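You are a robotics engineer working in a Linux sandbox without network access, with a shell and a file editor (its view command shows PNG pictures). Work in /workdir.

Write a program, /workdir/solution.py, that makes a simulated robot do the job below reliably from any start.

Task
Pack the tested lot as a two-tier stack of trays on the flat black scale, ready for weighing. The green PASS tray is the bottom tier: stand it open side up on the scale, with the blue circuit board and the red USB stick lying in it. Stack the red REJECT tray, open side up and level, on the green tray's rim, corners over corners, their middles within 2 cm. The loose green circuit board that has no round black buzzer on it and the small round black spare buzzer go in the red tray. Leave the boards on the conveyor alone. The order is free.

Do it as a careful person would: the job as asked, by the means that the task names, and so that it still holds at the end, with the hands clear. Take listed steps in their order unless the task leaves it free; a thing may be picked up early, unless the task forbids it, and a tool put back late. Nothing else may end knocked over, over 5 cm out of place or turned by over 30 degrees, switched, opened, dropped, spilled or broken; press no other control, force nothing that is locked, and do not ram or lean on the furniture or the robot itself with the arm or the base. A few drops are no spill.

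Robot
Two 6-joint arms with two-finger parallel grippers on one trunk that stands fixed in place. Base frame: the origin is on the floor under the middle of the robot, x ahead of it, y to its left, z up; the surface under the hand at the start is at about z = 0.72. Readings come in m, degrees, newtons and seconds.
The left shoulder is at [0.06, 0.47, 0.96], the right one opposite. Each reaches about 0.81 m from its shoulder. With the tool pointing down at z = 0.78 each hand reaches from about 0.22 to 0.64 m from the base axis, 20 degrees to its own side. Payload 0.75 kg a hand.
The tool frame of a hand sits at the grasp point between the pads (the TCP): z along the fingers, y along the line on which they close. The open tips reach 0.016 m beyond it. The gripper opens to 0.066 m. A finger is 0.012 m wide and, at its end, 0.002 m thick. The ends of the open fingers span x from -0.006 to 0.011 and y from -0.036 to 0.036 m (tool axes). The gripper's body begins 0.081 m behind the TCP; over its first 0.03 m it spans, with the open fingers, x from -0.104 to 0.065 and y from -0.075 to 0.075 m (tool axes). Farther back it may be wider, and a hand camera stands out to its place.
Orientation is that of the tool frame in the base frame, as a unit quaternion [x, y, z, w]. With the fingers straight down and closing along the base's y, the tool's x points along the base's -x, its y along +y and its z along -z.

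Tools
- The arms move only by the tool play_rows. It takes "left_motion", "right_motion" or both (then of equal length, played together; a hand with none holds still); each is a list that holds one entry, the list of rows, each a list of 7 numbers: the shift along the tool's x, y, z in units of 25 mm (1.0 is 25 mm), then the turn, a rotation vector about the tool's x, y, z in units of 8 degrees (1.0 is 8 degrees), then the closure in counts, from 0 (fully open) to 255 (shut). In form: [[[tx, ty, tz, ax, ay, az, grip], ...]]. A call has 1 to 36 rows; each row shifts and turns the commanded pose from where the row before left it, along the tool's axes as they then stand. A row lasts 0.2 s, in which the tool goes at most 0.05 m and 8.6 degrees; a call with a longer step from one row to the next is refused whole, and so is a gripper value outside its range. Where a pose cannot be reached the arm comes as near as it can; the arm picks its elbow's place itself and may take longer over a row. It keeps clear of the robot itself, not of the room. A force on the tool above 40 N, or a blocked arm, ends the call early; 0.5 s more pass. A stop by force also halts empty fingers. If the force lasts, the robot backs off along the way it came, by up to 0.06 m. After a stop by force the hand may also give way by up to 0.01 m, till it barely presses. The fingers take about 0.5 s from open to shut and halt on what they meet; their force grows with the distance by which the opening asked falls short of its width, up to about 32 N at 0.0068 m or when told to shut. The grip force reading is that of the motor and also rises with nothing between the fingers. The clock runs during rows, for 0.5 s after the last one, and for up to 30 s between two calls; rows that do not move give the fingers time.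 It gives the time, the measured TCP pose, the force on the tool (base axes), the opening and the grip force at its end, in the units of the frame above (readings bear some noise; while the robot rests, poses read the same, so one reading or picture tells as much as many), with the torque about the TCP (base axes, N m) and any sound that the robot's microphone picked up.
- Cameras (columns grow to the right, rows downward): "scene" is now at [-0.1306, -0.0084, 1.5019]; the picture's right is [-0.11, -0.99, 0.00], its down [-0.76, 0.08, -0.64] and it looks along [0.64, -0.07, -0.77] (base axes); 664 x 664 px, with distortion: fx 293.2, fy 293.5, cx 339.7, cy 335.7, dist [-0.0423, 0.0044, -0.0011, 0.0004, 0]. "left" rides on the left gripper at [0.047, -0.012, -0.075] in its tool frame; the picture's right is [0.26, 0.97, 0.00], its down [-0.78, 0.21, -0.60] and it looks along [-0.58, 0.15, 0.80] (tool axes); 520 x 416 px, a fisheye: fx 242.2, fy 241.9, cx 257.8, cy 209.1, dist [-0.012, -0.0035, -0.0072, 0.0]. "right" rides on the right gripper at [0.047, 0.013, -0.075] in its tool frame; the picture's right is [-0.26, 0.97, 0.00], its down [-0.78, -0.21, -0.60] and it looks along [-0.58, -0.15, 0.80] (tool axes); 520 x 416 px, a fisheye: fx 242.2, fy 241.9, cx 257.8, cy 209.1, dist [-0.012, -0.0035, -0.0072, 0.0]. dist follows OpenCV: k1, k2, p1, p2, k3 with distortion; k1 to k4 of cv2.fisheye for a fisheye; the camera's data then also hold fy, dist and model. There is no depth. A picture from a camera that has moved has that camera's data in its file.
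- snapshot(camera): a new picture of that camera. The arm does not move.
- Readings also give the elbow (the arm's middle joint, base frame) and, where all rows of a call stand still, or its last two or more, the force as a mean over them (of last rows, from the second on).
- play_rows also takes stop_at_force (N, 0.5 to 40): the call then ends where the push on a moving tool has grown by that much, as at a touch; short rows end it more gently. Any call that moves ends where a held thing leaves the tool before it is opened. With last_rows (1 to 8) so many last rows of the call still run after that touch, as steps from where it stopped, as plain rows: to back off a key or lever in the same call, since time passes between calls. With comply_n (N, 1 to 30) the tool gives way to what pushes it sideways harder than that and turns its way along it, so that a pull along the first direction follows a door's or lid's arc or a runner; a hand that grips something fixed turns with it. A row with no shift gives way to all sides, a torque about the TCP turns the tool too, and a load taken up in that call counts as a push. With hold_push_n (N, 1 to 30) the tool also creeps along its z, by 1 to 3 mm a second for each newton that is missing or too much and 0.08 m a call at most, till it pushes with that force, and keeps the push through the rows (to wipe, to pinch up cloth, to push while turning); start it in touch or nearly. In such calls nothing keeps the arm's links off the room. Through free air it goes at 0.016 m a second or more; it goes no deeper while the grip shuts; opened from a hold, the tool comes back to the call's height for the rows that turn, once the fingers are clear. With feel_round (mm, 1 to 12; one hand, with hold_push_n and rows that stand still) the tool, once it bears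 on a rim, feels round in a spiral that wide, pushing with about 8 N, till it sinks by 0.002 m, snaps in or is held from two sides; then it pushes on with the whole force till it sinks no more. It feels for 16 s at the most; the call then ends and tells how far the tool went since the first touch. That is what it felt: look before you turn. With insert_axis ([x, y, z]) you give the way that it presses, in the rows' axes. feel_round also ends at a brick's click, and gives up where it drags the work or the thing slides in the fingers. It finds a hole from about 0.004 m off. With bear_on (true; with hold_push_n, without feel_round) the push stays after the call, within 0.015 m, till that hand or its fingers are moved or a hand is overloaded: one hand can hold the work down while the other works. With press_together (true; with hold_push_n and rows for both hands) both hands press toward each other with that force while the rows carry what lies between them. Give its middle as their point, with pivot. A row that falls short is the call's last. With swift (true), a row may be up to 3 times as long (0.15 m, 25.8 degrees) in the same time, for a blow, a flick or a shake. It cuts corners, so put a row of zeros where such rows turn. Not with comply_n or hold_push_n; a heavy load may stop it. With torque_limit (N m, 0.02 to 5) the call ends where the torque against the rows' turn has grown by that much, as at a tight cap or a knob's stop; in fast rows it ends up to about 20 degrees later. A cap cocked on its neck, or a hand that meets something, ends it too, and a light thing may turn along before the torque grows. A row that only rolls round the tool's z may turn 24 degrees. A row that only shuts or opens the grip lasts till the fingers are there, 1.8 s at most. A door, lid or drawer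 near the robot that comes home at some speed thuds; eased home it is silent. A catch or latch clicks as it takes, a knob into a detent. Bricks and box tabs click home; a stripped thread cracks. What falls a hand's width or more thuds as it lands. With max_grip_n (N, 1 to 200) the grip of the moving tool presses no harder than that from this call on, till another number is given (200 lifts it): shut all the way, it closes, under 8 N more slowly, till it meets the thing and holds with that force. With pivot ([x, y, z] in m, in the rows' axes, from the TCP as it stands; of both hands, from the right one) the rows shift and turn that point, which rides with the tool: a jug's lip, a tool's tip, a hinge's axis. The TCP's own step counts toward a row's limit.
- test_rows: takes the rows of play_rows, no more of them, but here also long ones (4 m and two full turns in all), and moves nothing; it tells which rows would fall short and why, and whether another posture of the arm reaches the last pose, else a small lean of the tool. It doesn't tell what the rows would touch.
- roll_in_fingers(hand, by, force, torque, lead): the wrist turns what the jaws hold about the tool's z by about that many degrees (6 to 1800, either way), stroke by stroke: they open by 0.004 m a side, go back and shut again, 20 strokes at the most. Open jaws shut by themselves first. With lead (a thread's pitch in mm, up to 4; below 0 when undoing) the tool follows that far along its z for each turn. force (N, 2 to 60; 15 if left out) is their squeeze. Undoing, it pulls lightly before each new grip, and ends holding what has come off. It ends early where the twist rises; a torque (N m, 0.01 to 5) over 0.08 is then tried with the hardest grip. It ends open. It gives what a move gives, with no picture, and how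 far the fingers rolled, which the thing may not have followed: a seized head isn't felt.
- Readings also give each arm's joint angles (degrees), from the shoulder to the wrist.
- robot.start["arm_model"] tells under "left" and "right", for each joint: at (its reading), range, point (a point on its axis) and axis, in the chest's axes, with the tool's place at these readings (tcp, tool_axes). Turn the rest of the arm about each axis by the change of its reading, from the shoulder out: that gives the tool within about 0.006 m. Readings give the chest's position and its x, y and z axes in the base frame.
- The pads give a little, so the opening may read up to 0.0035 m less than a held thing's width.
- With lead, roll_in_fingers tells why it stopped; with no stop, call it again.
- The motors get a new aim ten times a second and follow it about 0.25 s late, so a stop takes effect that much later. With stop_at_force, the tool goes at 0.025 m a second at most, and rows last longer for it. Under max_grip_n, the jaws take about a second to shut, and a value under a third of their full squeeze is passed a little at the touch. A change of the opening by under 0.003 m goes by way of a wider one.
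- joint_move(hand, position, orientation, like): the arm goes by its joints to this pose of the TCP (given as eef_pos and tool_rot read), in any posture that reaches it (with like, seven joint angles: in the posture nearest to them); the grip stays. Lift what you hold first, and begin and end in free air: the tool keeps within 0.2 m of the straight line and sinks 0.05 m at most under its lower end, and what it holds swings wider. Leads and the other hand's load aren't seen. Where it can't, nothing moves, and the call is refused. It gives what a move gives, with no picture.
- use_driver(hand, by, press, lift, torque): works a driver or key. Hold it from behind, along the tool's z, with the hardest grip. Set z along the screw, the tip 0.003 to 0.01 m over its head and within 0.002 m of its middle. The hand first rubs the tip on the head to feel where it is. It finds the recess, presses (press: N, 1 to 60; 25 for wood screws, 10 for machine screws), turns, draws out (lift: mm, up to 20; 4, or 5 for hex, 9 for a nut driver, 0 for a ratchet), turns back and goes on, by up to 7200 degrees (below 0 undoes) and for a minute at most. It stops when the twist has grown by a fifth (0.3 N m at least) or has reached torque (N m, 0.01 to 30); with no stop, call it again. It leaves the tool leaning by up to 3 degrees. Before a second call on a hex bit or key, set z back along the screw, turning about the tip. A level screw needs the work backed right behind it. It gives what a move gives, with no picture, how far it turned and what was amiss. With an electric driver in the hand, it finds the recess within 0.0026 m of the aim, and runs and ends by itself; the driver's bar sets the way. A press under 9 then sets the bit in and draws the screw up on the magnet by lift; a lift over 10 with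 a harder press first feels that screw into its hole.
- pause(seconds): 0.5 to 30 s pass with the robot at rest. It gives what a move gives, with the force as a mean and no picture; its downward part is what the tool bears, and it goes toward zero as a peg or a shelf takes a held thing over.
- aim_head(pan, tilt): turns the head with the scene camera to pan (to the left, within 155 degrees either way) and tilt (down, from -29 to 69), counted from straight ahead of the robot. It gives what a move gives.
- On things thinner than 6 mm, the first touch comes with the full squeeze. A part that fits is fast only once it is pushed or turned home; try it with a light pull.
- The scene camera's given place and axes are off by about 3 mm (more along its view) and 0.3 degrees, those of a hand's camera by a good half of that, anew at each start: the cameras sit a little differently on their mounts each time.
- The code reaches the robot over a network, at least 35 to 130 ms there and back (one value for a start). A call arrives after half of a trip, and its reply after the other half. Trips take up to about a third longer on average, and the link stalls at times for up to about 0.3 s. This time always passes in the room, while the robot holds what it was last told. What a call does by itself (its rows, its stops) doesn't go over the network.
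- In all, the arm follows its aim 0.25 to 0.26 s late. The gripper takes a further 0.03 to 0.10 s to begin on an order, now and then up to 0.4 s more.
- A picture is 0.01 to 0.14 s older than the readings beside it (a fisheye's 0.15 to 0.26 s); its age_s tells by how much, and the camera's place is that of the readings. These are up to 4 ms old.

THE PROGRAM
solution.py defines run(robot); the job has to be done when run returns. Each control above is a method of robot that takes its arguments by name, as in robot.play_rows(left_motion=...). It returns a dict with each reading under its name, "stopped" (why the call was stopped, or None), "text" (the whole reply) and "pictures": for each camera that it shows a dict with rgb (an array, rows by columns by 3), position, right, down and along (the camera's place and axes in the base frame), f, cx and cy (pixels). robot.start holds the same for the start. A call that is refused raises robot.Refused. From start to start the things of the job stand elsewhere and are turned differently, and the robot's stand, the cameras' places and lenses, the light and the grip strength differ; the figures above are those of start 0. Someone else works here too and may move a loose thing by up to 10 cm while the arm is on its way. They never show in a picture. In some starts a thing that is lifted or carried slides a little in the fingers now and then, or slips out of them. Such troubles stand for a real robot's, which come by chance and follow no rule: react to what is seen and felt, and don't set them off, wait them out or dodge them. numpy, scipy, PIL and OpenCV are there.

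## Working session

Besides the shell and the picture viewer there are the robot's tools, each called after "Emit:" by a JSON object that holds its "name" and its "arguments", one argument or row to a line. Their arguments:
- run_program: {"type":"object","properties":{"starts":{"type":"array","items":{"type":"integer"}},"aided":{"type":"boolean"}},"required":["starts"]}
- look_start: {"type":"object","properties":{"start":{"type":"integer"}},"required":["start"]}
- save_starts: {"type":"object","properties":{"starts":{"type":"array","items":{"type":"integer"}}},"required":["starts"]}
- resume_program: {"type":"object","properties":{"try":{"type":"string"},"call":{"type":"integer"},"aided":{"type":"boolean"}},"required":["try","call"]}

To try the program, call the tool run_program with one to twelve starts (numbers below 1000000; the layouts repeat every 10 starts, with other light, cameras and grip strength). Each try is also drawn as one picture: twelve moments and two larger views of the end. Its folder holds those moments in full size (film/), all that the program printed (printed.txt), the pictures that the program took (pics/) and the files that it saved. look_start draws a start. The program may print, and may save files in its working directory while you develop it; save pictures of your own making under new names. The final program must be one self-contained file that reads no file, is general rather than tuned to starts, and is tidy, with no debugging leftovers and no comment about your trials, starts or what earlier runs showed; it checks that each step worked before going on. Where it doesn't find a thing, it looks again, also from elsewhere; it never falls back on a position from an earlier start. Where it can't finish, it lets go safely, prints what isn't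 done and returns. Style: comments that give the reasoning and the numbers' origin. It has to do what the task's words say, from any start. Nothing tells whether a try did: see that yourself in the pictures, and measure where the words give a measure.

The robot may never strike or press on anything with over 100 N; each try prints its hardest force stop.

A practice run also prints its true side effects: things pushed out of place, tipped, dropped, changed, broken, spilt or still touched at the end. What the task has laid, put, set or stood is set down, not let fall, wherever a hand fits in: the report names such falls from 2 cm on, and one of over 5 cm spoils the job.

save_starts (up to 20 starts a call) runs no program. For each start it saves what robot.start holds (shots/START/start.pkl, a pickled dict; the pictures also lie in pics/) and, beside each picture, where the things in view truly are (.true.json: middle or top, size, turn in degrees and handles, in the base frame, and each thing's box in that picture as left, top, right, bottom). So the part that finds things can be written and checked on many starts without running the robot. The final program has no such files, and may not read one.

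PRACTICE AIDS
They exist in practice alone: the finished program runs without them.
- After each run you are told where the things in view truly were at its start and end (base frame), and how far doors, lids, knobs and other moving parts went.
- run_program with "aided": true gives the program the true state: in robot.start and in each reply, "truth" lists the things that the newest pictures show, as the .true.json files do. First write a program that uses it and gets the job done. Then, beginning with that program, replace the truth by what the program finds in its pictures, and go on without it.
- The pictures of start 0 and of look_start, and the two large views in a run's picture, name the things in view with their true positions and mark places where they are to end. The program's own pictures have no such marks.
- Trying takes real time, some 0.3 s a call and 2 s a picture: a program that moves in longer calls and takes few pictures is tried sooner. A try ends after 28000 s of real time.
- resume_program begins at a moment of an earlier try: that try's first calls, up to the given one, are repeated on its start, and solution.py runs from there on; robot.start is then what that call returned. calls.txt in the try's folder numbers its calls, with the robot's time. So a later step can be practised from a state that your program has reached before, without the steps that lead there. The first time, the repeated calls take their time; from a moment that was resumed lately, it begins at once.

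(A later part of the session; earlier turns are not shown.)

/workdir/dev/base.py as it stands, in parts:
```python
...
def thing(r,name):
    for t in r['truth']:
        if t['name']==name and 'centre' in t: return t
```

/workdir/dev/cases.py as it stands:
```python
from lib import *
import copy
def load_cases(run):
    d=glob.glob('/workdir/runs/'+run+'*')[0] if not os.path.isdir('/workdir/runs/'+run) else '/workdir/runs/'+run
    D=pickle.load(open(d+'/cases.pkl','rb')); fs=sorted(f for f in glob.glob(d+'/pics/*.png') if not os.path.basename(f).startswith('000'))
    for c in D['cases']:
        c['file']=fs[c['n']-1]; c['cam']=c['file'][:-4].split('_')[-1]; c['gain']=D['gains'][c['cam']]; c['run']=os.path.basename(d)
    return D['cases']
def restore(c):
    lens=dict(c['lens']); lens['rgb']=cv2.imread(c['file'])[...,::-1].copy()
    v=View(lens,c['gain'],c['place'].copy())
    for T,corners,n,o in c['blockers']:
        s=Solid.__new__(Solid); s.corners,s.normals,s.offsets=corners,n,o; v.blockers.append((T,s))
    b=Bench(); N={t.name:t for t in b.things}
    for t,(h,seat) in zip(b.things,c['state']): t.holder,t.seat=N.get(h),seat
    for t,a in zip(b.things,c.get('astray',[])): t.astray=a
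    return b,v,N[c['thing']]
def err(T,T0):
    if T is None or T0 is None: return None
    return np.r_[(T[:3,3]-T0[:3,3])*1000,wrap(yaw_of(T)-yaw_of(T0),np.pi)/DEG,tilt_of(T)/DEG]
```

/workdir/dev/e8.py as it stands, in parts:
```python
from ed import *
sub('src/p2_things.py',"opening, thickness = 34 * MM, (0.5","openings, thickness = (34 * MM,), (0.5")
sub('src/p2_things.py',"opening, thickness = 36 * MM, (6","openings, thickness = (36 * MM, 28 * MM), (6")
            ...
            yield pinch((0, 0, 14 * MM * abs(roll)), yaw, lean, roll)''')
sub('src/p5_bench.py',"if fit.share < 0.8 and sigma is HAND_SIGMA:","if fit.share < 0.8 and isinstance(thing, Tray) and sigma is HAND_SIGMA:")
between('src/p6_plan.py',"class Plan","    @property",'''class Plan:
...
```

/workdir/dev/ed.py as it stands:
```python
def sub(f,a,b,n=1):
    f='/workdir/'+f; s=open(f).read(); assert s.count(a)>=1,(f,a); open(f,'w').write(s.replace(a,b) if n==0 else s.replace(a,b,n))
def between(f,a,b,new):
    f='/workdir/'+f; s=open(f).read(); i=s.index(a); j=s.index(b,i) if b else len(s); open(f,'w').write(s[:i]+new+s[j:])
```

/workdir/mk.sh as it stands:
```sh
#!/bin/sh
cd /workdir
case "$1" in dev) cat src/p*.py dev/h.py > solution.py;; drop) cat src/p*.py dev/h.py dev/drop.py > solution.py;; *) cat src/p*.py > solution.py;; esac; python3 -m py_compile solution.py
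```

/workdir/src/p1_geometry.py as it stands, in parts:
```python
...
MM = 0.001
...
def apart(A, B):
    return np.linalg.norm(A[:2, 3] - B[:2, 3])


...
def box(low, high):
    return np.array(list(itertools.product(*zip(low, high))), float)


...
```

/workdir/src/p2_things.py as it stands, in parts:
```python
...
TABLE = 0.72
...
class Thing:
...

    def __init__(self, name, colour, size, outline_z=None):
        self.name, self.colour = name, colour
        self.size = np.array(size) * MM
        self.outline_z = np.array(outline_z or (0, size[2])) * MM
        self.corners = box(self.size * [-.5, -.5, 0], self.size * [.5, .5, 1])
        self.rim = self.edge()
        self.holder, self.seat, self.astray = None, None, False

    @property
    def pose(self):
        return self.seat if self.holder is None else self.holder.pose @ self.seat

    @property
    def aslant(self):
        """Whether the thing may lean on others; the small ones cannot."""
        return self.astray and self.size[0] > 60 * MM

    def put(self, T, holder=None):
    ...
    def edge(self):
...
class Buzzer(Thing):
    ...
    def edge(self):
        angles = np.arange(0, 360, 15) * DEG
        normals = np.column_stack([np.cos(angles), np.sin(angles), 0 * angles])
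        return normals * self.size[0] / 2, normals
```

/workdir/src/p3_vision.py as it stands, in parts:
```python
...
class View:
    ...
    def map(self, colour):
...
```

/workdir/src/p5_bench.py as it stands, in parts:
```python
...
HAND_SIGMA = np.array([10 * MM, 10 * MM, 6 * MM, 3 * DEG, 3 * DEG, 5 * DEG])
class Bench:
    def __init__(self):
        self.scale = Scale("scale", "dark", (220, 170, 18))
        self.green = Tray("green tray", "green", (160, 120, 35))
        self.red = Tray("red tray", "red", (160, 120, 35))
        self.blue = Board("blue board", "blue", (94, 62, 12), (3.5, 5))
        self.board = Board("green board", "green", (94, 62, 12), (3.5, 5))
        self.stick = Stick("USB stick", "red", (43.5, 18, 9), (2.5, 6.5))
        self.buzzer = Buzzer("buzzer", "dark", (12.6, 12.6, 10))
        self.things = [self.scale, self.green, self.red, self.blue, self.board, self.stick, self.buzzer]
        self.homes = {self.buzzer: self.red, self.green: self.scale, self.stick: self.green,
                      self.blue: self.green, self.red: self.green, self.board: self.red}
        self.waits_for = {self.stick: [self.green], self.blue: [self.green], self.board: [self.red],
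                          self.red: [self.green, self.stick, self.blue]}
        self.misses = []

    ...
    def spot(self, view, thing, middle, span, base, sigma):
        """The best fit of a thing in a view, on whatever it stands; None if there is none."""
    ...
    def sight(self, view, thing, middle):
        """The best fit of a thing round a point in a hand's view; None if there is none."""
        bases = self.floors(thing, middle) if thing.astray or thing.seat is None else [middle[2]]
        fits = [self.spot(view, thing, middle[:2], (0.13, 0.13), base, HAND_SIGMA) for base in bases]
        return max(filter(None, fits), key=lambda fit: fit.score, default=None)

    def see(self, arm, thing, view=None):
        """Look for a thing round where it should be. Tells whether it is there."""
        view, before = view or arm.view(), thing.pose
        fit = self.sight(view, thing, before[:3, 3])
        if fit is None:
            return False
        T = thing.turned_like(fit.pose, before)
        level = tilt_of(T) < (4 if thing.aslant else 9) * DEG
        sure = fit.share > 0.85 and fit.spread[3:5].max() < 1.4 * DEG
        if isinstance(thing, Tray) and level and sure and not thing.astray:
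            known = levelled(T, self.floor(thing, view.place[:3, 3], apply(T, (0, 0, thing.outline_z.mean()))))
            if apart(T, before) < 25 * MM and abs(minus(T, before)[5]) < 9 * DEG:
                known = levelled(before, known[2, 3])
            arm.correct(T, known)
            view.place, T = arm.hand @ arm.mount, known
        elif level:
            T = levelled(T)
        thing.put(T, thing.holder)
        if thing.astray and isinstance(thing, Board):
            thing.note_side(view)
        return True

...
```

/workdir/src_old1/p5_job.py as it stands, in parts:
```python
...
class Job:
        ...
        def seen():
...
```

Emit:
{"name": "run_program", "arguments": {
  "starts": [60,62,63,68,69],
  "aided": true
}}

```text
start 60: the program ran to its end; ended at 1053 s after 448 calls; force stops 0; side effects: none; picture: runs/017_start60/film.png
truly, at the start (base frame, m): pass tray middle [0.38, 0.102, 0.737], turned -90.0 degrees; kitchen scale pan top [0.428, -0.098, 0.738], turned -90.0 degrees; circuit board middle [0.546, 0.141, 0.727], turned -89.0 degrees; pass tray top [0.38, 0.102, 0.723], turned -90.0 degrees; usb stick middle [0.474, -0.226, 0.724], turned 5.0 degrees; reject tray middle [0.378, -0.402, 0.737], turned -90.0 degrees; circuit board without a buzzer middle [0.337, 0.368, 0.726], turned -82.0 degrees; reject tray top [0.378, -0.402, 0.723], turned -90.0 degrees; spare buzzer middle [0.612, -0.239, 0.725], turned -11.0 degrees; kitchen scale tare button middle [0.324, -0.153, 0.739], slid to -0.0 (shut 0.0, open 0.002); kitchen scale middle [0.41, -0.098, 0.729], turned -90.0 degrees; black stop button middle [0.6, 0.33, 0.779], slid to -0.0 (shut 0.0, open 0.005); number five board carrier middle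 [0.63, -0.048, 0.733], turned 0.0 degrees; green start button middle [0.6, 0.39, 0.779], slid to -0.0 (shut 0.0, open 0.005); red emergency stop middle [0.695, 0.335, 0.799], slid to 0.0 (shut 0.0, open 0.008); left second amplifier lead middle [0.791, 0.133, 0.846]
truly, at the end (base frame, m): pass tray middle [0.423, -0.095, 0.755], turned -88.0 degrees; kitchen scale pan top [0.428, -0.098, 0.738], turned -90.0 degrees; pass tray top [0.423, -0.095, 0.741], turned -88.0 degrees; reject tray middle [0.423, -0.094, 0.79], turned 92.0 degrees; circuit board without a buzzer middle [0.425, -0.079, 0.783], turned 2.0 degrees; reject tray top [0.423, -0.094, 0.776], turned 92.0 degrees; kitchen scale tare button middle [0.324, -0.153, 0.739], slid to -0.0 (shut 0.0, open 0.002); station selector middle [0.6, 0.455, 0.784], turned to 60.0 degrees (shut 0.0, open 120.0); speed dial middle [0.6, 0.525, 0.784], turned to 60.0 degrees (shut 0.0, open 120.0); green start button middle [0.6, 0.39, 0.779], slid to -0.0 (shut 0.0, open 0.005); black stop button middle [0.6, 0.33, 0.779], slid to -0.0 (shut 0.0, open 0.005); kitchen scale middle [0.41, -0.098, 0.729], turned -90.0 degrees; direction switch middle [0.6, 0.595, 0.784], turned to 90.0 degrees (shut 0.0, open 90.0)
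truly, parts that move: kitchen scale tare button slides from 0 (shut) to 2 (open) mm: -0 at the start, -0 to -0 on the way, -0 at the end; black stop button slides from 0 (shut) to 5 (open) mm: -0 at the start, -0 to -0 on the way, -0 at the end; green start button slides from 0 (shut) to 5 (open) mm: -0 at the start, -0 to -0 on the way, -0 at the end; red emergency stop slides from 0 (shut) to 8 (open) mm: 0 at the start, 0 to 0 on the way, 0 at the end; station selector turns from 0 (shut) to 120 (open) degrees: 60 at the start, 60 to 60 on the way, 60 at the end; speed dial turns from 0 (shut) to 120 (open) degrees: 60 at the start, 60 to 60 on the way, 60 at the end; direction switch turns from 0 (shut) to 90 (open) degrees: 90 at the start, 90 to 90 on the way, 90 at the end; main switch turns from 0 (shut) to 90 (open) degrees: 90 at the start, 90 to 90 on the way, 90 at the end
Trying again, as INJECTED buzzer 124 mm before its place.
Trying again, as the fingers missed the buzzer.
Trying again, as INJECTED green tray 60 mm before its place.
Trying again, as INJECTED USB stick 100 mm before its place.
Trying again, as INJECTED blue board 49 mm before its place.
Trying again, as INJECTED red tray 53 mm before its place.
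Trying again, as INJECTED green board 149 mm before its place.
Trying again, as the buzzer is not where it was seen.

start 62: the program ran to its end; ended at 779 s after 306 calls; force stops 0; side effects: usb stick tipped; buzzer tipped; usb stick was let fall 4 cm into its place; picture: runs/017_start62/film.png
truly, at the start (base frame, m): pass tray middle [0.294, 0.134, 0.737], turned -89.0 degrees; kitchen scale pan top [0.378, -0.082, 0.738], turned -90.0 degrees; circuit board middle [0.457, 0.101, 0.727], turned 148.0 degrees; pass tray top [0.294, 0.134, 0.723], turned -89.0 degrees; usb stick middle [0.575, -0.283, 0.724], turned -105.0 degrees; reject tray middle [0.365, -0.406, 0.737], turned -90.0 degrees; circuit board without a buzzer middle [0.407, 0.346, 0.726], turned -90.0 degrees; reject tray top [0.365, -0.406, 0.723], turned -90.0 degrees; spare buzzer middle [0.565, -0.17, 0.725], turned -38.0 degrees; kitchen scale tare button middle [0.274, -0.137, 0.739], slid to -0.0 (shut 0.0, open 0.002); kitchen scale middle [0.36, -0.082, 0.729], turned -90.0 degrees; black stop button middle [0.55, 0.28, 0.779], slid to -0.0 (shut 0.0, open 0.005); number five board carrier middle [0.58, -0.032, 0.733], turned 0.0 degrees; green start button middle [0.55, 0.34, 0.779], slid to -0.0 (shut 0.0, open 0.005); right switch lead middle [0.724, -0.283, 0.853]; red emergency stop middle [0.645, 0.285, 0.799], slid to 0.0 (shut 0.0, open 0.008)
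truly, at the end (base frame, m): pass tray middle [0.373, -0.073, 0.755], turned -90.0 degrees; kitchen scale pan top [0.378, -0.082, 0.738], turned -90.0 degrees; circuit board middle [0.373, -0.097, 0.749], turned -180.0 degrees; pass tray top [0.373, -0.073, 0.741], turned -90.0 degrees; usb stick middle [0.504, -0.216, 0.729], turned -48.0 degrees; reject tray middle [0.367, -0.406, 0.737], turned -90.0 degrees; circuit board without a buzzer middle [0.407, 0.346, 0.726], turned -90.0 degrees; reject tray top [0.367, -0.406, 0.723], turned -90.0 degrees; spare buzzer middle [0.397, -0.457, 0.729], turned -15.0 degrees; station selector middle [0.55, 0.405, 0.784], turned to 60.0 degrees (shut 0.0, open 120.0); speed dial middle [0.55, 0.475, 0.784], turned to 60.0 degrees (shut 0.0, open 120.0); kitchen scale tare button middle [0.274, -0.137, 0.739], slid to -0.0 (shut 0.0, open 0.002); direction switch middle [0.55, 0.545, 0.784], turned to 90.0 degrees (shut 0.0, open 90.0); green start button middle [0.55, 0.34, 0.779], slid to -0.0 (shut 0.0, open 0.005); black stop button middle [0.55, 0.28, 0.779], slid to -0.0 (shut 0.0, open 0.005); main switch middle [0.55, 0.615, 0.784], turned to 90.0 degrees (shut 0.0, open 90.0)
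truly, parts that move: kitchen scale tare button slides from 0 (shut) to 2 (open) mm: -0 at the start, -0 to -0 on the way, -0 at the end; black stop button slides from 0 (shut) to 5 (open) mm: -0 at the start, -0 to -0 on the way, -0 at the end; green start button slides from 0 (shut) to 5 (open) mm: -0 at the start, -0 to -0 on the way, -0 at the end; red emergency stop slides from 0 (shut) to 8 (open) mm: 0 at the start, 0 to 0 on the way, 0 at the end; speed dial turns from 0 (shut) to 120 (open) degrees: 60 at the start, 60 to 60 on the way, 60 at the end; station selector turns from 0 (shut) to 120 (open) degrees: 60 at the start, 60 to 60 on the way, 60 at the end; direction switch turns from 0 (shut) to 90 (open) degrees: 90 at the start, 90 to 90 on the way, 90 at the end; main switch turns from 0 (shut) to 90 (open) degrees: 90 at the start, 90 to 90 on the way, 90 at the end
Trying again, as INJECTED buzzer 89 mm before its place.
Trying again, as INJECTED green tray 70 mm before its place.
Trying again, as INJECTED USB stick 166 mm before its place.
Trying again, as the USB stick is not where it was seen.
Trying again, as INJECTED blue board 25 mm before its place.
Trying again, as the USB stick is nowhere to be seen.
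Trying again, as the USB stick is not where it was seen.
Trying again, as the USB stick is not where it was seen.
Trying again, as the USB stick is not where it was seen.
Not done: the USB stick is not in its place on the green tray.
Not done: the red tray is not in its place on the green tray.
Not done: the green board is not in its place on the red tray.

start 63: the program ran to its end; ended at 1122 s after 474 calls; force stops 0; side effects: board tipped; usb stick tipped; buzzer tipped; picture: runs/017_start63/film.png
truly, at the start (base frame, m): pass tray middle [0.294, 0.219, 0.737], turned 76.0 degrees; kitchen scale pan top [0.378, 0.023, 0.738], turned -90.0 degrees; circuit board middle [0.45, 0.228, 0.727], turned 155.0 degrees; pass tray top [0.294, 0.219, 0.723], turned 76.0 degrees; usb stick middle [0.375, -0.301, 0.724], turned 65.0 degrees; reject tray middle [0.3, -0.158, 0.737], turned -90.0 degrees; circuit board without a buzzer middle [0.392, 0.421, 0.726], turned -134.0 degrees; reject tray top [0.3, -0.158, 0.723], turned -90.0 degrees; kitchen scale tare button middle [0.274, -0.032, 0.739], slid to -0.0 (shut 0.0, open 0.002); black stop button middle [0.55, 0.28, 0.779], slid to -0.0 (shut 0.0, open 0.005); green start button middle [0.55, 0.34, 0.779], slid to -0.0 (shut 0.0, open 0.005); kitchen scale middle [0.36, 0.023, 0.729], turned -90.0 degrees; station selector middle [0.55, 0.405, 0.784], turned to 60.0 degrees (shut 0.0, open 120.0); red emergency stop middle [0.645, 0.285, 0.799], slid to 0.0 (shut 0.0, open 0.008); speed dial middle [0.55, 0.475, 0.784], turned to 60.0 degrees (shut 0.0, open 120.0); number five board carrier middle [0.58, 0.073, 0.733], turned 0.0 degrees
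truly, at the end (base frame, m): pass tray middle [0.374, 0.02, 0.755], turned 90.0 degrees; kitchen scale pan top [0.378, 0.023, 0.738], turned -90.0 degrees; pass tray top [0.374, 0.02, 0.741], turned 90.0 degrees; reject tray middle [0.375, 0.022, 0.79], turned -90.0 degrees; circuit board without a buzzer middle [0.375, 0.021, 0.783], turned 0.0 degrees; reject tray top [0.375, 0.022, 0.776], turned -90.0 degrees; spare buzzer middle [0.387, -0.05, 0.783], turned 0.0 degrees; speed dial middle [0.55, 0.475, 0.784], turned to 60.0 degrees (shut 0.0, open 120.0); station selector middle [0.55, 0.405, 0.784], turned to 60.0 degrees (shut 0.0, open 120.0); direction switch middle [0.55, 0.545, 0.784], turned to 90.0 degrees (shut 0.0, open 90.0); green start button middle [0.55, 0.34, 0.779], slid to -0.0 (shut 0.0, open 0.005); black stop button middle [0.55, 0.28, 0.779], slid to -0.0 (shut 0.0, open 0.005); red emergency stop middle [0.645, 0.285, 0.799], slid to 0.0 (shut 0.0, open 0.008); kitchen scale tare button middle [0.274, -0.032, 0.739], slid to -0.0 (shut 0.0, open 0.002); blue spot switch middle [0.645, 0.615, 0.784], turned to 90.0 degrees (shut 0.0, open 90.0)
truly, parts that move: kitchen scale tare button slides from 0 (shut) to 2 (open) mm: -0 at the start, -0 to -0 on the way, -0 at the end; black stop button slides from 0 (shut) to 5 (open) mm: -0 at the start, -0 to -0 on the way, -0 at the end; green start button slides from 0 (shut) to 5 (open) mm: -0 at the start, -0 to -0 on the way, -0 at the end; station selector turns from 0 (shut) to 120 (open) degrees: 60 at the start, 60 to 60 on the way, 60 at the end; red emergency stop slides from 0 (shut) to 8 (open) mm: 0 at the start, 0 to 0 on the way, 0 at the end; speed dial turns from 0 (shut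) to 120 (open) degrees: 60 at the start, 60 to 60 on the way, 60 at the end; direction switch turns from 0 (shut) to 90 (open) degrees: 90 at the start, 90 to 90 on the way, 90 at the end; main switch turns from 0 (shut) to 90 (open) degrees: 90 at the start, 90 to 90 on the way, 90 at the end
Trying again, as INJECTED buzzer 156 mm before its place.
Trying again, as INJECTED green tray 94 mm before its place.
Trying again, as INJECTED USB stick 85 mm before its place.
Trying again, as the USB stick is nowhere to be seen.
Trying again, as INJECTED blue board 134 mm before its place.
Trying again, as the USB stick does not lie in the green tray.
Trying again, as the USB stick does not lie in the green tray.
Trying again, as INJECTED red tray 96 mm before its place.
Trying again, as INJECTED green board 78 mm before its place.

start 68: the program ran to its end; ended at 805 s after 365 calls; force stops 0; side effects: buzzer tipped; buzzer was dropped, not set down; picture: runs/017_start68/film.png
truly, at the start (base frame, m): pass tray middle [0.298, 0.158, 0.737], turned 100.0 degrees; kitchen scale pan top [0.407, -0.05, 0.738], turned -90.0 degrees; circuit board middle [0.483, 0.155, 0.727], turned 113.0 degrees; pass tray top [0.298, 0.158, 0.723], turned 100.0 degrees; usb stick middle [0.465, -0.292, 0.724], turned -174.0 degrees; reject tray middle [0.299, -0.365, 0.737], turned -90.0 degrees; circuit board without a buzzer middle [0.455, 0.359, 0.726], turned -85.0 degrees; reject tray top [0.299, -0.365, 0.723], turned -90.0 degrees; spare buzzer middle [0.537, -0.135, 0.725], turned 171.0 degrees; black stop button middle [0.55, 0.28, 0.779], slid to -0.0 (shut 0.0, open 0.005); kitchen scale tare button middle [0.303, -0.105, 0.739], slid to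 -0.0 (shut 0.0, open 0.002); kitchen scale middle [0.389, -0.05, 0.729], turned -90.0 degrees; green start button middle [0.55, 0.34, 0.779], slid to -0.0 (shut 0.0, open 0.005); red emergency stop middle [0.645, 0.285, 0.799], slid to 0.0 (shut 0.0, open 0.008); station selector middle [0.55, 0.405, 0.784], turned to 60.0 degrees (shut 0.0, open 120.0); number five board carrier middle [0.609, 0.0, 0.733], turned 0.0 degrees
truly, at the end (base frame, m): pass tray middle [0.397, -0.057, 0.755], turned 90.0 degrees; kitchen scale pan top [0.407, -0.05, 0.738], turned -90.0 degrees; pass tray top [0.397, -0.057, 0.741], turned 90.0 degrees; reject tray middle [0.399, -0.054, 0.79], turned 90.0 degrees; circuit board without a buzzer middle [0.398, -0.053, 0.783], turned -179.0 degrees; reject tray top [0.399, -0.054, 0.776], turned 90.0 degrees; speed dial middle [0.55, 0.475, 0.784], turned to 60.0 degrees (shut 0.0, open 120.0); station selector middle [0.55, 0.405, 0.784], turned to 60.0 degrees (shut 0.0, open 120.0); direction switch middle [0.55, 0.545, 0.784], turned to 90.0 degrees (shut 0.0, open 90.0); green start button middle [0.55, 0.34, 0.779], slid to -0.0 (shut 0.0, open 0.005); kitchen scale tare button middle [0.303, -0.105, 0.739], slid to -0.0 (shut 0.0, open 0.002); black stop button middle [0.55, 0.28, 0.779], slid to -0.0 (shut 0.0, open 0.005); kitchen scale middle [0.389, -0.05, 0.729], turned -90.0 degrees; red emergency stop middle [0.645, 0.285, 0.799], slid to 0.0 (shut 0.0, open 0.008); blue spot switch middle [0.645, 0.615, 0.784], turned to 90.0 degrees (shut 0.0, open 90.0)
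truly, parts that move: black stop button slides from 0 (shut) to 5 (open) mm: -0 at the start, -0 to -0 on the way, -0 at the end; kitchen scale tare button slides from 0 (shut) to 2 (open) mm: -0 at the start, -0 to -0 on the way, -0 at the end; green start button slides from 0 (shut) to 5 (open) mm: -0 at the start, -0 to -0 on the way, -0 at the end; red emergency stop slides from 0 (shut) to 8 (open) mm: 0 at the start, 0 to 0 on the way, 0 at the end; station selector turns from 0 (shut) to 120 (open) degrees: 60 at the start, 60 to 60 on the way, 60 at the end; speed dial turns from 0 (shut) to 120 (open) degrees: 60 at the start, 60 to 60 on the way, 60 at the end; direction switch turns from 0 (shut) to 90 (open) degrees: 90 at the start, 90 to 90 on the way, 90 at the end; main switch turns from 0 (shut) to 90 (open) degrees: 90 at the start, 90 to 90 on the way, 90 at the end
Trying again, as INJECTED buzzer 85 mm before its place.
Trying again, as INJECTED green tray 135 mm before its place.
Trying again, as INJECTED USB stick 181 mm before its place.
Trying again, as INJECTED blue board 170 mm before its place.
Trying again, as INJECTED red tray 106 mm before its place.
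Trying again, as INJECTED green board 32 mm before its place.

start 69: the program ran to its end; ended at 955 s after 388 calls; force stops 0; side effects: buzzer tipped; circuit board was let fall 4 cm into its place; picture: runs/017_start69/film.png
truly, at the start (base frame, m): pass tray middle [0.347, 0.221, 0.737], turned -107.0 degrees; kitchen scale pan top [0.395, 0.0, 0.738], turned -90.0 degrees; circuit board middle [0.597, 0.196, 0.727], turned -130.0 degrees; pass tray top [0.347, 0.221, 0.723], turned -107.0 degrees; usb stick middle [0.568, -0.347, 0.724], turned 168.0 degrees; reject tray middle [0.36, -0.296, 0.737], turned -90.0 degrees; circuit board without a buzzer middle [0.477, 0.331, 0.726], turned 7.0 degrees; reject tray top [0.36, -0.296, 0.723], turned -90.0 degrees; spare buzzer middle [0.401, -0.111, 0.725], turned 0.0 degrees; kitchen scale tare button middle [0.291, -0.055, 0.739], slid to -0.0 (shut 0.0, open 0.002); kitchen scale middle [0.377, 0.0, 0.729], turned -90.0 degrees; number five board carrier middle [0.597, 0.05, 0.733], turned 0.0 degrees; black stop button middle [0.6, 0.33, 0.779], slid to -0.0 (shut 0.0, open 0.005); green start button middle [0.6, 0.39, 0.779], slid to -0.0 (shut 0.0, open 0.005)
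truly, at the end (base frame, m): pass tray middle [0.394, -0.006, 0.755], turned -90.0 degrees; kitchen scale pan top [0.395, 0.0, 0.738], turned -90.0 degrees; pass tray top [0.394, -0.006, 0.741], turned -90.0 degrees; usb stick middle [0.376, -0.052, 0.746], turned -172.0 degrees; reject tray middle [0.395, -0.005, 0.79], turned -89.0 degrees; circuit board without a buzzer middle [0.395, -0.002, 0.783], turned 0.0 degrees; reject tray top [0.395, -0.005, 0.776], turned -89.0 degrees; spare buzzer middle [0.424, -0.073, 0.782], turned -98.0 degrees; station selector middle [0.6, 0.455, 0.784], turned to 60.0 degrees (shut 0.0, open 120.0); green start button middle [0.6, 0.39, 0.779], slid to -0.0 (shut 0.0, open 0.005); speed dial middle [0.6, 0.525, 0.784], turned to 60.0 degrees (shut 0.0, open 120.0); black stop button middle [0.6, 0.33, 0.779], slid to -0.0 (shut 0.0, open 0.005); direction switch middle [0.6, 0.595, 0.784], turned to 90.0 degrees (shut 0.0, open 90.0); kitchen scale tare button middle [0.291, -0.055, 0.739], slid to -0.0 (shut 0.0, open 0.002)
truly, parts that move: kitchen scale tare button slides from 0 (shut) to 2 (open) mm: -0 at the start, -0 to -0 on the way, -0 at the end; black stop button slides from 0 (shut) to 5 (open) mm: -0 at the start, -0 to -0 on the way, -0 at the end; green start button slides from 0 (shut) to 5 (open) mm: -0 at the start, -0 to -0 on the way, -0 at the end; station selector turns from 0 (shut) to 120 (open) degrees: 60 at the start, 60 to 60 on the way, 60 at the end; speed dial turns from 0 (shut) to 120 (open) degrees: 60 at the start, 60 to 60 on the way, 60 at the end; direction switch turns from 0 (shut) to 90 (open) degrees: 90 at the start, 90 to 90 on the way, 90 at the end; main switch turns from 0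 (shut) to 90 (open) degrees: 90 at the start, 90 to 90 on the way, 90 at the end; red emergency stop slides from 0 (shut) to 8 (open) mm: 0 at the start, 0 to 0 on the way, 0 at the end
Trying again, as INJECTED buzzer 130 mm before its place.
Trying again, as INJECTED green tray 72 mm before its place.
Trying again, as stopped in row 5 (left hand): the held thing left the tool; the commanded pose is now the measured one.
Trying again, as INJECTED USB stick 83 mm before its place.
Trying again, as INJECTED blue board 38 mm before its place.
Trying again, as the fingers missed the blue board.
Trying again, as INJECTED red tray 85 mm before its place.
Trying again, as INJECTED green board 96 mm before its place.
```

```bash
cd /workdir && grep -nE "USB|usb" runs/017_start62/log.txt | sed 's/  */ /g; s/tilt 0//g; s/\. / /g' | cut -c1-200 | sed -n '6,45p'; echo ------; grep -nE "USB|usb" runs/017_start63/log.txt | grep -v survey | sed 's/  */ /g; s/tilt 0//g; s/\. / /g' | cut -c1-170 | sed -n '4,40p'; cat dev/pick.py
```

```text
39:[131] PLAN USB stick right cost 10.1 lean 7 [-1 0 16.9] spot [-44 12.]
41:[137] see right USB stick True 0.98 1.00 [2.5 2.6] err [17 6.7 -2.5 -0.2 0 ]
42:[139] refit USB stick 1.00 60 [-0.2 -0.2 0.7 1.2 -1.3 -0.2] err [16.8 6.5 -1.8 -0.4 1.7]
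44:[146] picked USB stick gap 16.6
45:[150] TROUBLE INJECTED USB stick 166 mm before its place
46:[155] survey scale[ 4 0 0 -1] green tray*[10 -2 0 0] red tray[ 6 -1 0 -1] blue board[ 1 2 0 -2] green board[ 5 -4 0 -1] USB stick[ 3 3 0 -16]
47:[174] SOUGHT USB stick None [13.1 2.7 0 -0.4 0 ] true tilt 90 z [0.72, 0.738]
48:[174] PLAN USB stick right cost 6.1 lean -0 [-1 0 16.] spot [-44 12.]
50:[179] see right USB stick True ASTRAY 0.36 0.81 [3 2.7] err [ -84.3 -106.3 20.9 47.3 0 ]
51:[179] PLAN USB stick right cost 11.1 lean 7 [ 1 0 16.9] spot [-44 -12.]
52:[183] see right USB stick False ASTRAY None None err [ -84.3 -106.3 20.9 47.3 0 ]
53:[183] TROUBLE the USB stick is not where it was seen
54:[186] survey scale[ 4 0 0 -1] green tray*[10 -2 0 0] red tray[ 6 -1 0 -1] blue board[ 1 2 0 -1] green board[ 5 -4 0 -1] USB stick[ -84 -106 21 47]
62:[212] survey scale[ 4 0 0 -1] green tray*[11 -3 0 -2] red tray[ 6 -1 0 -1] blue board[ 7 6 0 -3] green board[ 5 -4 0 -1] USB stick[ -84 -106 21 47]
79:[254] survey scale[ 4 0 0 -1] green tray*[10 -2 0 0] red tray[ 6 -6 0 -1] green board[ 6 -4 0 0] USB stick[ -84 -106 21 47]
80:[277] TROUBLE the USB stick is nowhere to be seen
81:[279] survey scale[ 4 0 0 -1] green tray*[ 9 -1 0 0] red tray[ 6 -1 0 -1] green board[ 5 -4 0 0] USB stick[ 8 1 0 16]
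82:[279] PLAN USB stick right cost 9.9 lean -0 [-1 0 16.] spot [ 44 -12.]
85:[284] see right USB stick False None None err [ 8.1 1.5 -0 16 0 ]
86:[284] TROUBLE the USB stick is not where it was seen
87:[287] survey scale[ 4 0 0 -1] green tray*[10 -1 0 0] red tray[ 6 -6 0 -1] green board[ 5 -4 0 -1] USB stick[ 8 1 0 15]
88:[287] PLAN USB stick right cost 10.1 lean -0 [ 1 -0 16.] spot [ 44 -12.]
91:[292] see right USB stick False None None err [ 8.1 1.5 0 14.8 0 ]
92:[292] TROUBLE the USB stick is not where it was seen
93:[295] survey scale[ 4 0 0 -1] green tray*[10 -1 0 0] red tray[ 6 -6 0 -1] green board[ 5 -4 0 -1] USB stick[ 8 1 0 15]
94:[298] SOUGHT USB stick None [ -84.5 -111.9 3 47.6 0 ] true tilt 90 z [0.72, 0.738]
95:[298] PLAN USB stick right cost 21.9 lean 14 [ 2.9 0 17.5] spot [ 44 -12.]
98:[303] see right USB stick False ASTRAY None None err [ -84.5 -111.9 3 47.6 0 ]
99:[303] TROUBLE the USB stick is not where it was seen
100:[306] survey scale[ 4 0 0 -1] green tray*[10 -1 0 0] red tray[ 6 -1 0 -1] green board[ 5 -4 0 0] USB stick[ -84 -112 3 48]
101:[306] END cpu 213 t 778.9 | buzzer [51 30 4 75.] tilt 180 | green tray [ 13 9 18 -90.]  | USB stick [143 131 -18 42.] tilt 90 | blue board [24 0 4 0.]  | red tray [333 -6 -18 0.]  | green board [-
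------
44:[149] picked USB stick gap 17.0
45:[153] TROUBLE INJECTED USB stick 85 mm before its place
47:[180] TROUBLE the USB stick is nowhere to be seen
71:[248] PLAN USB stick right cost 9.3 lean 7 [-1 0 16.9] spot [-44 -12.]
74:[253] see right USB stick True 0.23 0.53 [2.9 2.9] err [11.9 4.2 2.4 -1.8 0 ]
75:[255] refit USB stick 0.48 29 [-6.2 6.7 2.1 0.3 -0.5 0.8] err [ 5.7 10.9 4.5 -1 0.6]
77:[268] picked USB stick gap 8.1
78:[270] refit USB stick 0.39 9 [-5.6 -3.5 0.2 0.1 0 -0.1] err None
84:[284] see right USB stick False None None err [12.9 -5.3 -1 -1.5 0 ]
85:[284] TROUBLE the USB stick does not lie in the green tray
89:[294] see right USB stick True ASTRAY 0.17 0.47 [3 2.9] err [ 8.9 -1.6 -19 -0.6 0 ]
90:[295] SOUGHT USB stick green tray [ 8.9 -1.6 -1 -0.6 0 ] true tilt 90 z [0.742, 0.76]
99:[309] see left USB stick False None None err [ 9 -1.2 -1 -0.6 0 ]
100:[309] TROUBLE the USB stick does not lie in the green tray
105:[336] see left USB stick True ASTRAY 0.18 0.47 [3 3.] err [ 9.9 4.5 -1.6 -0.8 0 ]
106:[337] SOUGHT USB stick green tray [ 9.9 4.5 -1 -0.8 0 ] true tilt 90 z [0.742, 0.76]
115:[354] see left USB stick True 0.29 0.58 [3 2.8] err [10.4 2.5 0.8 -1 0 ]
125:[379] see left USB stick True 0.28 0.60 [3 2.8] err [10.4 1.4 0.2 -0.8 0 ]
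175:[474] END cpu 268 t 1121.6 | buzzer [ 72 12 3 -90.] tilt 90 | green tray [ 14 -3 18 -90.]  | USB stick [-43 -2 4 -89.] tilt 90 | blue board [25 -2 4 0.]  | red tray [
# pick.py run:call[:thing] ... -> tiles of the views of those cases with the fit drawn
from cases import *
ims=[]
for a in sys.argv[1:]:
    run,call,*name=a.split(':'); C=[c for c in load_cases(run) if c['call']>=int(call) and c['cam']!='scene' and (not name or c['thing'].startswith(name[0]))]
    c=C[0]; b,v,t=restore(c); f=b.sight(v,t,t.pose[:3,3])
    im=draw(v,[f] if f else [],1); cv2.putText(im,'%s %d %s'%(run[-2:],c['call'],f and '%.2f %.2f tilt %.0f'%(f.score,f.share,tilt_of(f.pose)/DEG)),(5,14),0,.5,(0,255,255)); ims.append(im)
while len(ims)%2: ims.append(ims[0]*0)
cv2.imwrite('/workdir/v/a.png',np.vstack([np.hstack(ims[i:i+2]) for i in range(0,len(ims),2)]))
```

```bash
cd /workdir && cat runs/0{08,09,10,11,12,13,16}*/log.txt 2>/dev/null | grep "TRUE MOVE" | sed 's/\[[0-9]*\] TRUE MOVE //; s/ \[.*//' | sort | uniq -c; echo; for d in runs/0{10,11,12,13,16,17}*; do grep -H "STOPPED" $d/log.txt | sed 's/runs\///; s/\/log.txt//' | cut -c1-110; done 2>/dev/null | head -30; cat dev/cases.py dev/reg3.py
```

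```text
      2 circuit board
      3 circuit board without a buzzer
      6 pass tray
      3 reject tray
     13 spare buzzer
      2 usb stick

011_start42:[221] STOPPED stopped in row 3 (left hand): the force on the tool passed its limit at 40 N (the re
011_start43:[56] STOPPED stopped in row 9 (left hand): the held thing left the tool; the commanded pose is now
011_start52:[165] STOPPED stopped in row 11 (right hand): the held thing left the tool; the commanded pose is 
011_start55:[144] STOPPED stopped in row 6 (left hand): the force on the tool passed its limit at 40 N (the re
011_start56:[240] STOPPED stopped in row 35 (left hand): the held thing left the tool; the commanded pose is n
011_start59:[214] STOPPED stopped in row 24 (left hand): the held thing left the tool; the commanded pose is n
017_start69:[78] STOPPED stopped in row 5 (left hand): the held thing left the tool; the commanded pose is now
from lib import *
import copy
def load_cases(run):
    d=glob.glob('/workdir/runs/'+run+'*')[0] if not os.path.isdir('/workdir/runs/'+run) else '/workdir/runs/'+run
    D=pickle.load(open(d+'/cases.pkl','rb')); fs=sorted(f for f in glob.glob(d+'/pics/*.png') if not os.path.basename(f).startswith('000'))
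    for c in D['cases']:
        c['file']=fs[c['n']-1]; c['cam']=c['file'][:-4].split('_')[-1]; c['gain']=D['gains'][c['cam']]; c['run']=os.path.basename(d)
    return D['cases']
def restore(c):
    lens=dict(c['lens']); lens['rgb']=cv2.imread(c['file'])[...,::-1].copy()
    v=View(lens,c['gain'],c['place'].copy())
    for T,corners,n,o in c['blockers']:
        s=Solid.__new__(Solid); s.corners,s.normals,s.offsets=corners,n,o; v.blockers.append((T,s))
    b=Bench(); N={t.name:t for t in b.things}
    for t,(h,seat) in zip(b.things,c['state']): t.holder,t.seat=N.get(h),seat
    for t,a in zip(b.things,c.get('astray',[])): t.astray=a
    return b,v,N[c['thing']]
def err(T,T0):
    if T is None or T0 is None: return None
    return np.r_[(T[:3,3]-T0[:3,3])*1000,wrap(yaw_of(T)-yaw_of(T0),np.pi)/DEG,tilt_of(T)/DEG]
from cases import *
from multiprocessing import Pool
def st(c):
    b,v,t=restore(c); r=b.stands(v); R,G=c['truth']['red tray'],c['truth']['green tray']
    return '%s %s %s true %s'%(c['run'][-2:],'ok' if r else 'NO',(np.array(getattr(b,'dbg',[0])).ravel()*1000).round().astype(int),((G-R)[:2,3]*1000).round().astype(int))
def bz(c):
    b,v,t=restore(c); f=b.sight(v,t,np.r_[c['args'][0],t.pose[2,3] if t.seat is not None else TABLE]); T0=c['truth'][t.name]
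    if f is None: return (t.name,'none',c['run'][-2:],c['call'],t.holder is not None)
    return (t.name,'true' if apart(f.pose,T0)<.03 else 'false',f.score,f.share,t.holder is not None)
if __name__=='__main__':
    S=[];B=[];seen=set()
    for g in sys.argv[1:]:
      for d in sorted(glob.glob('/workdir/runs/'+g+'*')):
        n=0
        for c in load_cases(os.path.basename(d)):
            if c['cam']=='scene' and c['kind']=='refit' and n<1: S.append(c); n+=1
            if c['kind']=='spot' and c['cam']!='scene' and c['thing'] in ('buzzer','USB stick') and (d,c['n'],c['thing']) not in seen: seen.add((d,c['n'],c['thing'])); B.append(c)
    with Pool(2) as p:
        print(' | '.join(p.map(st,S,1))); R=p.map(bz,B,4)
    for n in ('buzzer','USB stick'):
        for k in ('true','false'):
          for h in (False,True):
            a=np.array([r[2:4] for r in R if r[0]==n and r[1]==k and r[4]==h])
            if len(a): print(n,k,'packed'*h,len(a),'score',(np.percentile(a[:,0],[0,10,50,90,100])*100).round(),'share',(np.percentile(a[:,1],[0,10,50,100])*100).round())
        print('none packed',[r[2:4] for r in R if r[0]==n and r[1]=='none' and r[4]],'loose',sum(r[0]==n and r[1]=='none' and not r[4] for r in R))
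```

```bash
cd /workdir/dev && cat > e9.py <<'EOF'
from ed import *
f='src/p2_things.py'
between(f,"    def __init__(self, name, colour, size, outline_z=None):","    @property\n    def pose(self):",'''    def __init__(self, name, colour, *shapes):
        self.name, self.colour, self.shapes = name, colour, shapes
        self.holder, self.seat, self.astray = None, None, False
        self.take_shape(shapes[0])

    def take_shape(self, shape):
        self.shape = shape
        self.size, self.outline_z = np.array(shape[:3]) * MM, np.array(shape[3:]) * MM
        self.corners = box(self.size * [-.5, -.5, 0], self.size * [.5, .5, 1])
        self.rim = self.edge()

''')
f='src/p5_bench.py'
sub(f,'(220, 170, 18))','(220, 170, 18, 0, 18))')
sub(f,'(160, 120, 35))','(160, 120, 35, 0, 35))',0)
sub(f,'(94, 62, 12), (3.5, 5))','(94, 62, 12, 3.5, 5))',0)
sub(f,'(43.5, 18, 9), (2.5, 6.5))','(43.5, 18, 9, 2.5, 6.5), (43.5, 9, 18, 2.5, 15.5))')
sub(f,'(12.6, 12.6, 10))','(12.6, 12.6, 10, 0, 10))')
between(f,"        fits = [self.spot(view, thing, middle[:2], (0.13, 0.13)","    def see(",'''        best, lies = None, thing.shape
        for shape, base in itertools.product(thing.shapes, bases):
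            thing.take_shape(shape)
            fit = self.spot(view, thing, middle[:2], (0.13, 0.13), base, HAND_SIGMA)
            if fit is not None and (best is None or fit.score > best.score):
                best, lies = fit, shape
        thing.take_shape(lies)
        return best

''')
EOF
cat ed.py; python3 e9.py; cd ..; ./mk.sh dev; sed -n '/def sight/,/def see/p' src/p5_bench.py; sed -n '/def __init__/,/def aslant/p' src/p2_things.py; cat dev/lib.py | head -20
cd dev; cat > reg4.py <<'EOF'
from cases import *
from multiprocessing import Pool
def bz(c):
    b,v,t=restore(c); f=b.sight(v,t,np.r_[c['args'][0],t.pose[2,3] if t.seat is not None else TABLE]); T0=c['truth'][t.name]
    return (c['run'][-2:],c['call'],c['tilt'][t.name],t.shape[1],f and '%.2f %.2f %d'%(f.score,f.share,apart(f.pose,T0)*1000))
if __name__=='__main__':
    B=[];seen=set()
    for g in sys.argv[1:]:
      for d in sorted(glob.glob('/workdir/runs/'+g+'*')):
        for c in load_cases(os.path.basename(d)):
            if c['kind']=='spot' and c['cam']!='scene' and c['thing']=='USB stick' and (d,c['n']) not in seen: seen.add((d,c['n'])); B.append(c)
    with Pool(2) as p: R=p.map(bz,B,4)
    print('flat ok',sum(r[2]!=90 and r[3]==18 and r[4] is not None for r in R))
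    print(' | '.join('%s %s t%s w%s %s'%r for r in R if not(r[2]!=90 and r[3]==18 and r[4] is not None)))
EOF
python3 reg4.py 016 017_start62 017_start63
```

```text
def sub(f,a,b,n=1):
    f='/workdir/'+f; s=open(f).read(); assert s.count(a)>=1,(f,a); open(f,'w').write(s.replace(a,b) if n==0 else s.replace(a,b,n))
def between(f,a,b,new):
    f='/workdir/'+f; s=open(f).read(); i=s.index(a); j=s.index(b,i) if b else len(s); open(f,'w').write(s[:i]+new+s[j:])
    def sight(self, view, thing, middle):
        """The best fit of a thing round a point in a hand's view; None if there is none."""
        bases = self.floors(thing, middle) if thing.astray or thing.seat is None else [middle[2]]
        best, lies = None, thing.shape
        for shape, base in itertools.product(thing.shapes, bases):
            thing.take_shape(shape)
            fit = self.spot(view, thing, middle[:2], (0.13, 0.13), base, HAND_SIGMA)
            if fit is not None and (best is None or fit.score > best.score):
                best, lies = fit, shape
        thing.take_shape(lies)
        return best

    def see(self, arm, thing, view=None):
    def __init__(self, name, colour, *shapes):
        self.name, self.colour, self.shapes = name, colour, shapes
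        self.holder, self.seat, self.astray = None, None, False
        self.take_shape(shapes[0])

    def take_shape(self, shape):
        self.shape = shape
        self.size, self.outline_z = np.array(shape[:3]) * MM, np.array(shape[3:]) * MM
        self.corners = box(self.size * [-.5, -.5, 0], self.size * [.5, .5, 1])
        self.rim = self.edge()

    @property
    def pose(self):
        return self.seat if self.holder is None else self.holder.pose @ self.seat

    @property
    def aslant(self):
import glob,pickle,json,os,sys
for f in sorted(glob.glob('/workdir/src/p*.py')): exec(compile(open(f).read(),f,'exec'))
np.set_printoptions(precision=1,suppress=True,linewidth=190)
def readT(r,side): return pose(r[side+'_eef_pos'],Rotation.from_quat(r[side+'_tool_rot']).as_matrix())
def true_pose(t):
    yaw=t['yaw']+(90 if t['size'][1]>t['size'][0] else 0)
    return flat(t['centre'][0],t['centre'][1],t['foot_top_z'][0],yaw*DEG)
def truths(i):
    d={}
    for c in ['scene','left','right']:
        for t in json.load(open(f'/workdir/shots/{i}/pics/000_{c}.true.json'))['things']:
            if 'size' in t and 'centre' in t: d[t['name']]=t
    return d
def mmdeg(d): return np.r_[d[:3]*1000,d[3:]/DEG]
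def draw(view,fits,fx=2):
    im=cv2.resize(view.lens['rgb'][...,::-1].copy(),None,fx=fx,fy=fx,interpolation=cv2.INTER_CUBIC)
    for f in fits:
        if f.pose is None: continue
        p,found,good,r=f.debug
        for a,b,g in zip(view.project(apply(f.pose,p)),found,good):
flat ok 52
62 157 t90 w9 0.77 1.00 11 | 62 159 t90 w18 None | 62 162 t90 w18 None | 62 166 t90 w18 None | 62 169 t90 w18 None | 62 173 t90 w9 0.66 0.92 10 | 62 179 t90 w9 0.77 1.00 5 | 62 183 t90 w18 None | 62 256 t90 w9 0.60 0.86 11 | 62 258 t90 w9 0.21 0.59 147 | 62 260 t90 w9 0.77 1.00 4 | 62 263 t90 w18 None | 62 266 t90 w18 None | 62 270 t90 w18 None | 62 272 t90 w18 None | 62 275 t90 w18 None | 62 277 t90 w18 None | 62 284 t90 w9 0.74 1.00 6 | 62 292 t90 w9 0.71 1.00 8 | 62 297 t90 w18 0.50 0.93 140 | 62 303 t90 w18 None | 63 159 t90 w9 0.70 0.82 8 | 63 161 t90 w9 0.58 0.74 9 | 63 163 t90 w9 0.97 1.00 7 | 63 166 t90 w18 None | 63 169 t90 w18 None | 63 173 t90 w18 None | 63 175 t90 w18 None | 63 178 t90 w9 0.18 0.75 350 | 63 180 t90 w9 0.19 0.78 607 | 63 253 t90 w9 0.85 0.92 9 | 63 284 t90 w9 0.89 1.00 10 | 63 289 t90 w9 0.94 1.00 15 | 63 292 t90 w9 0.24 1.00 10 | 63 294 t90 w9 0.38 0.58 11 | 63 309 t90 w9 0.57 0.82 11 | 63 323 t90 w9 0.94 1.00 13 | 63 326 t90 w18 None | 63 328 t90 w9 0.86 1.00 7 | 63 331 t90 w18 None | 63 334 t90 w9 0.86 1.00 14 | 63 336 t90 w9 0.36 0.58 11 | 63 354 t90 w9 0.80 0.98 10 | 63 379 t90 w9 0.53 0.89 176
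```

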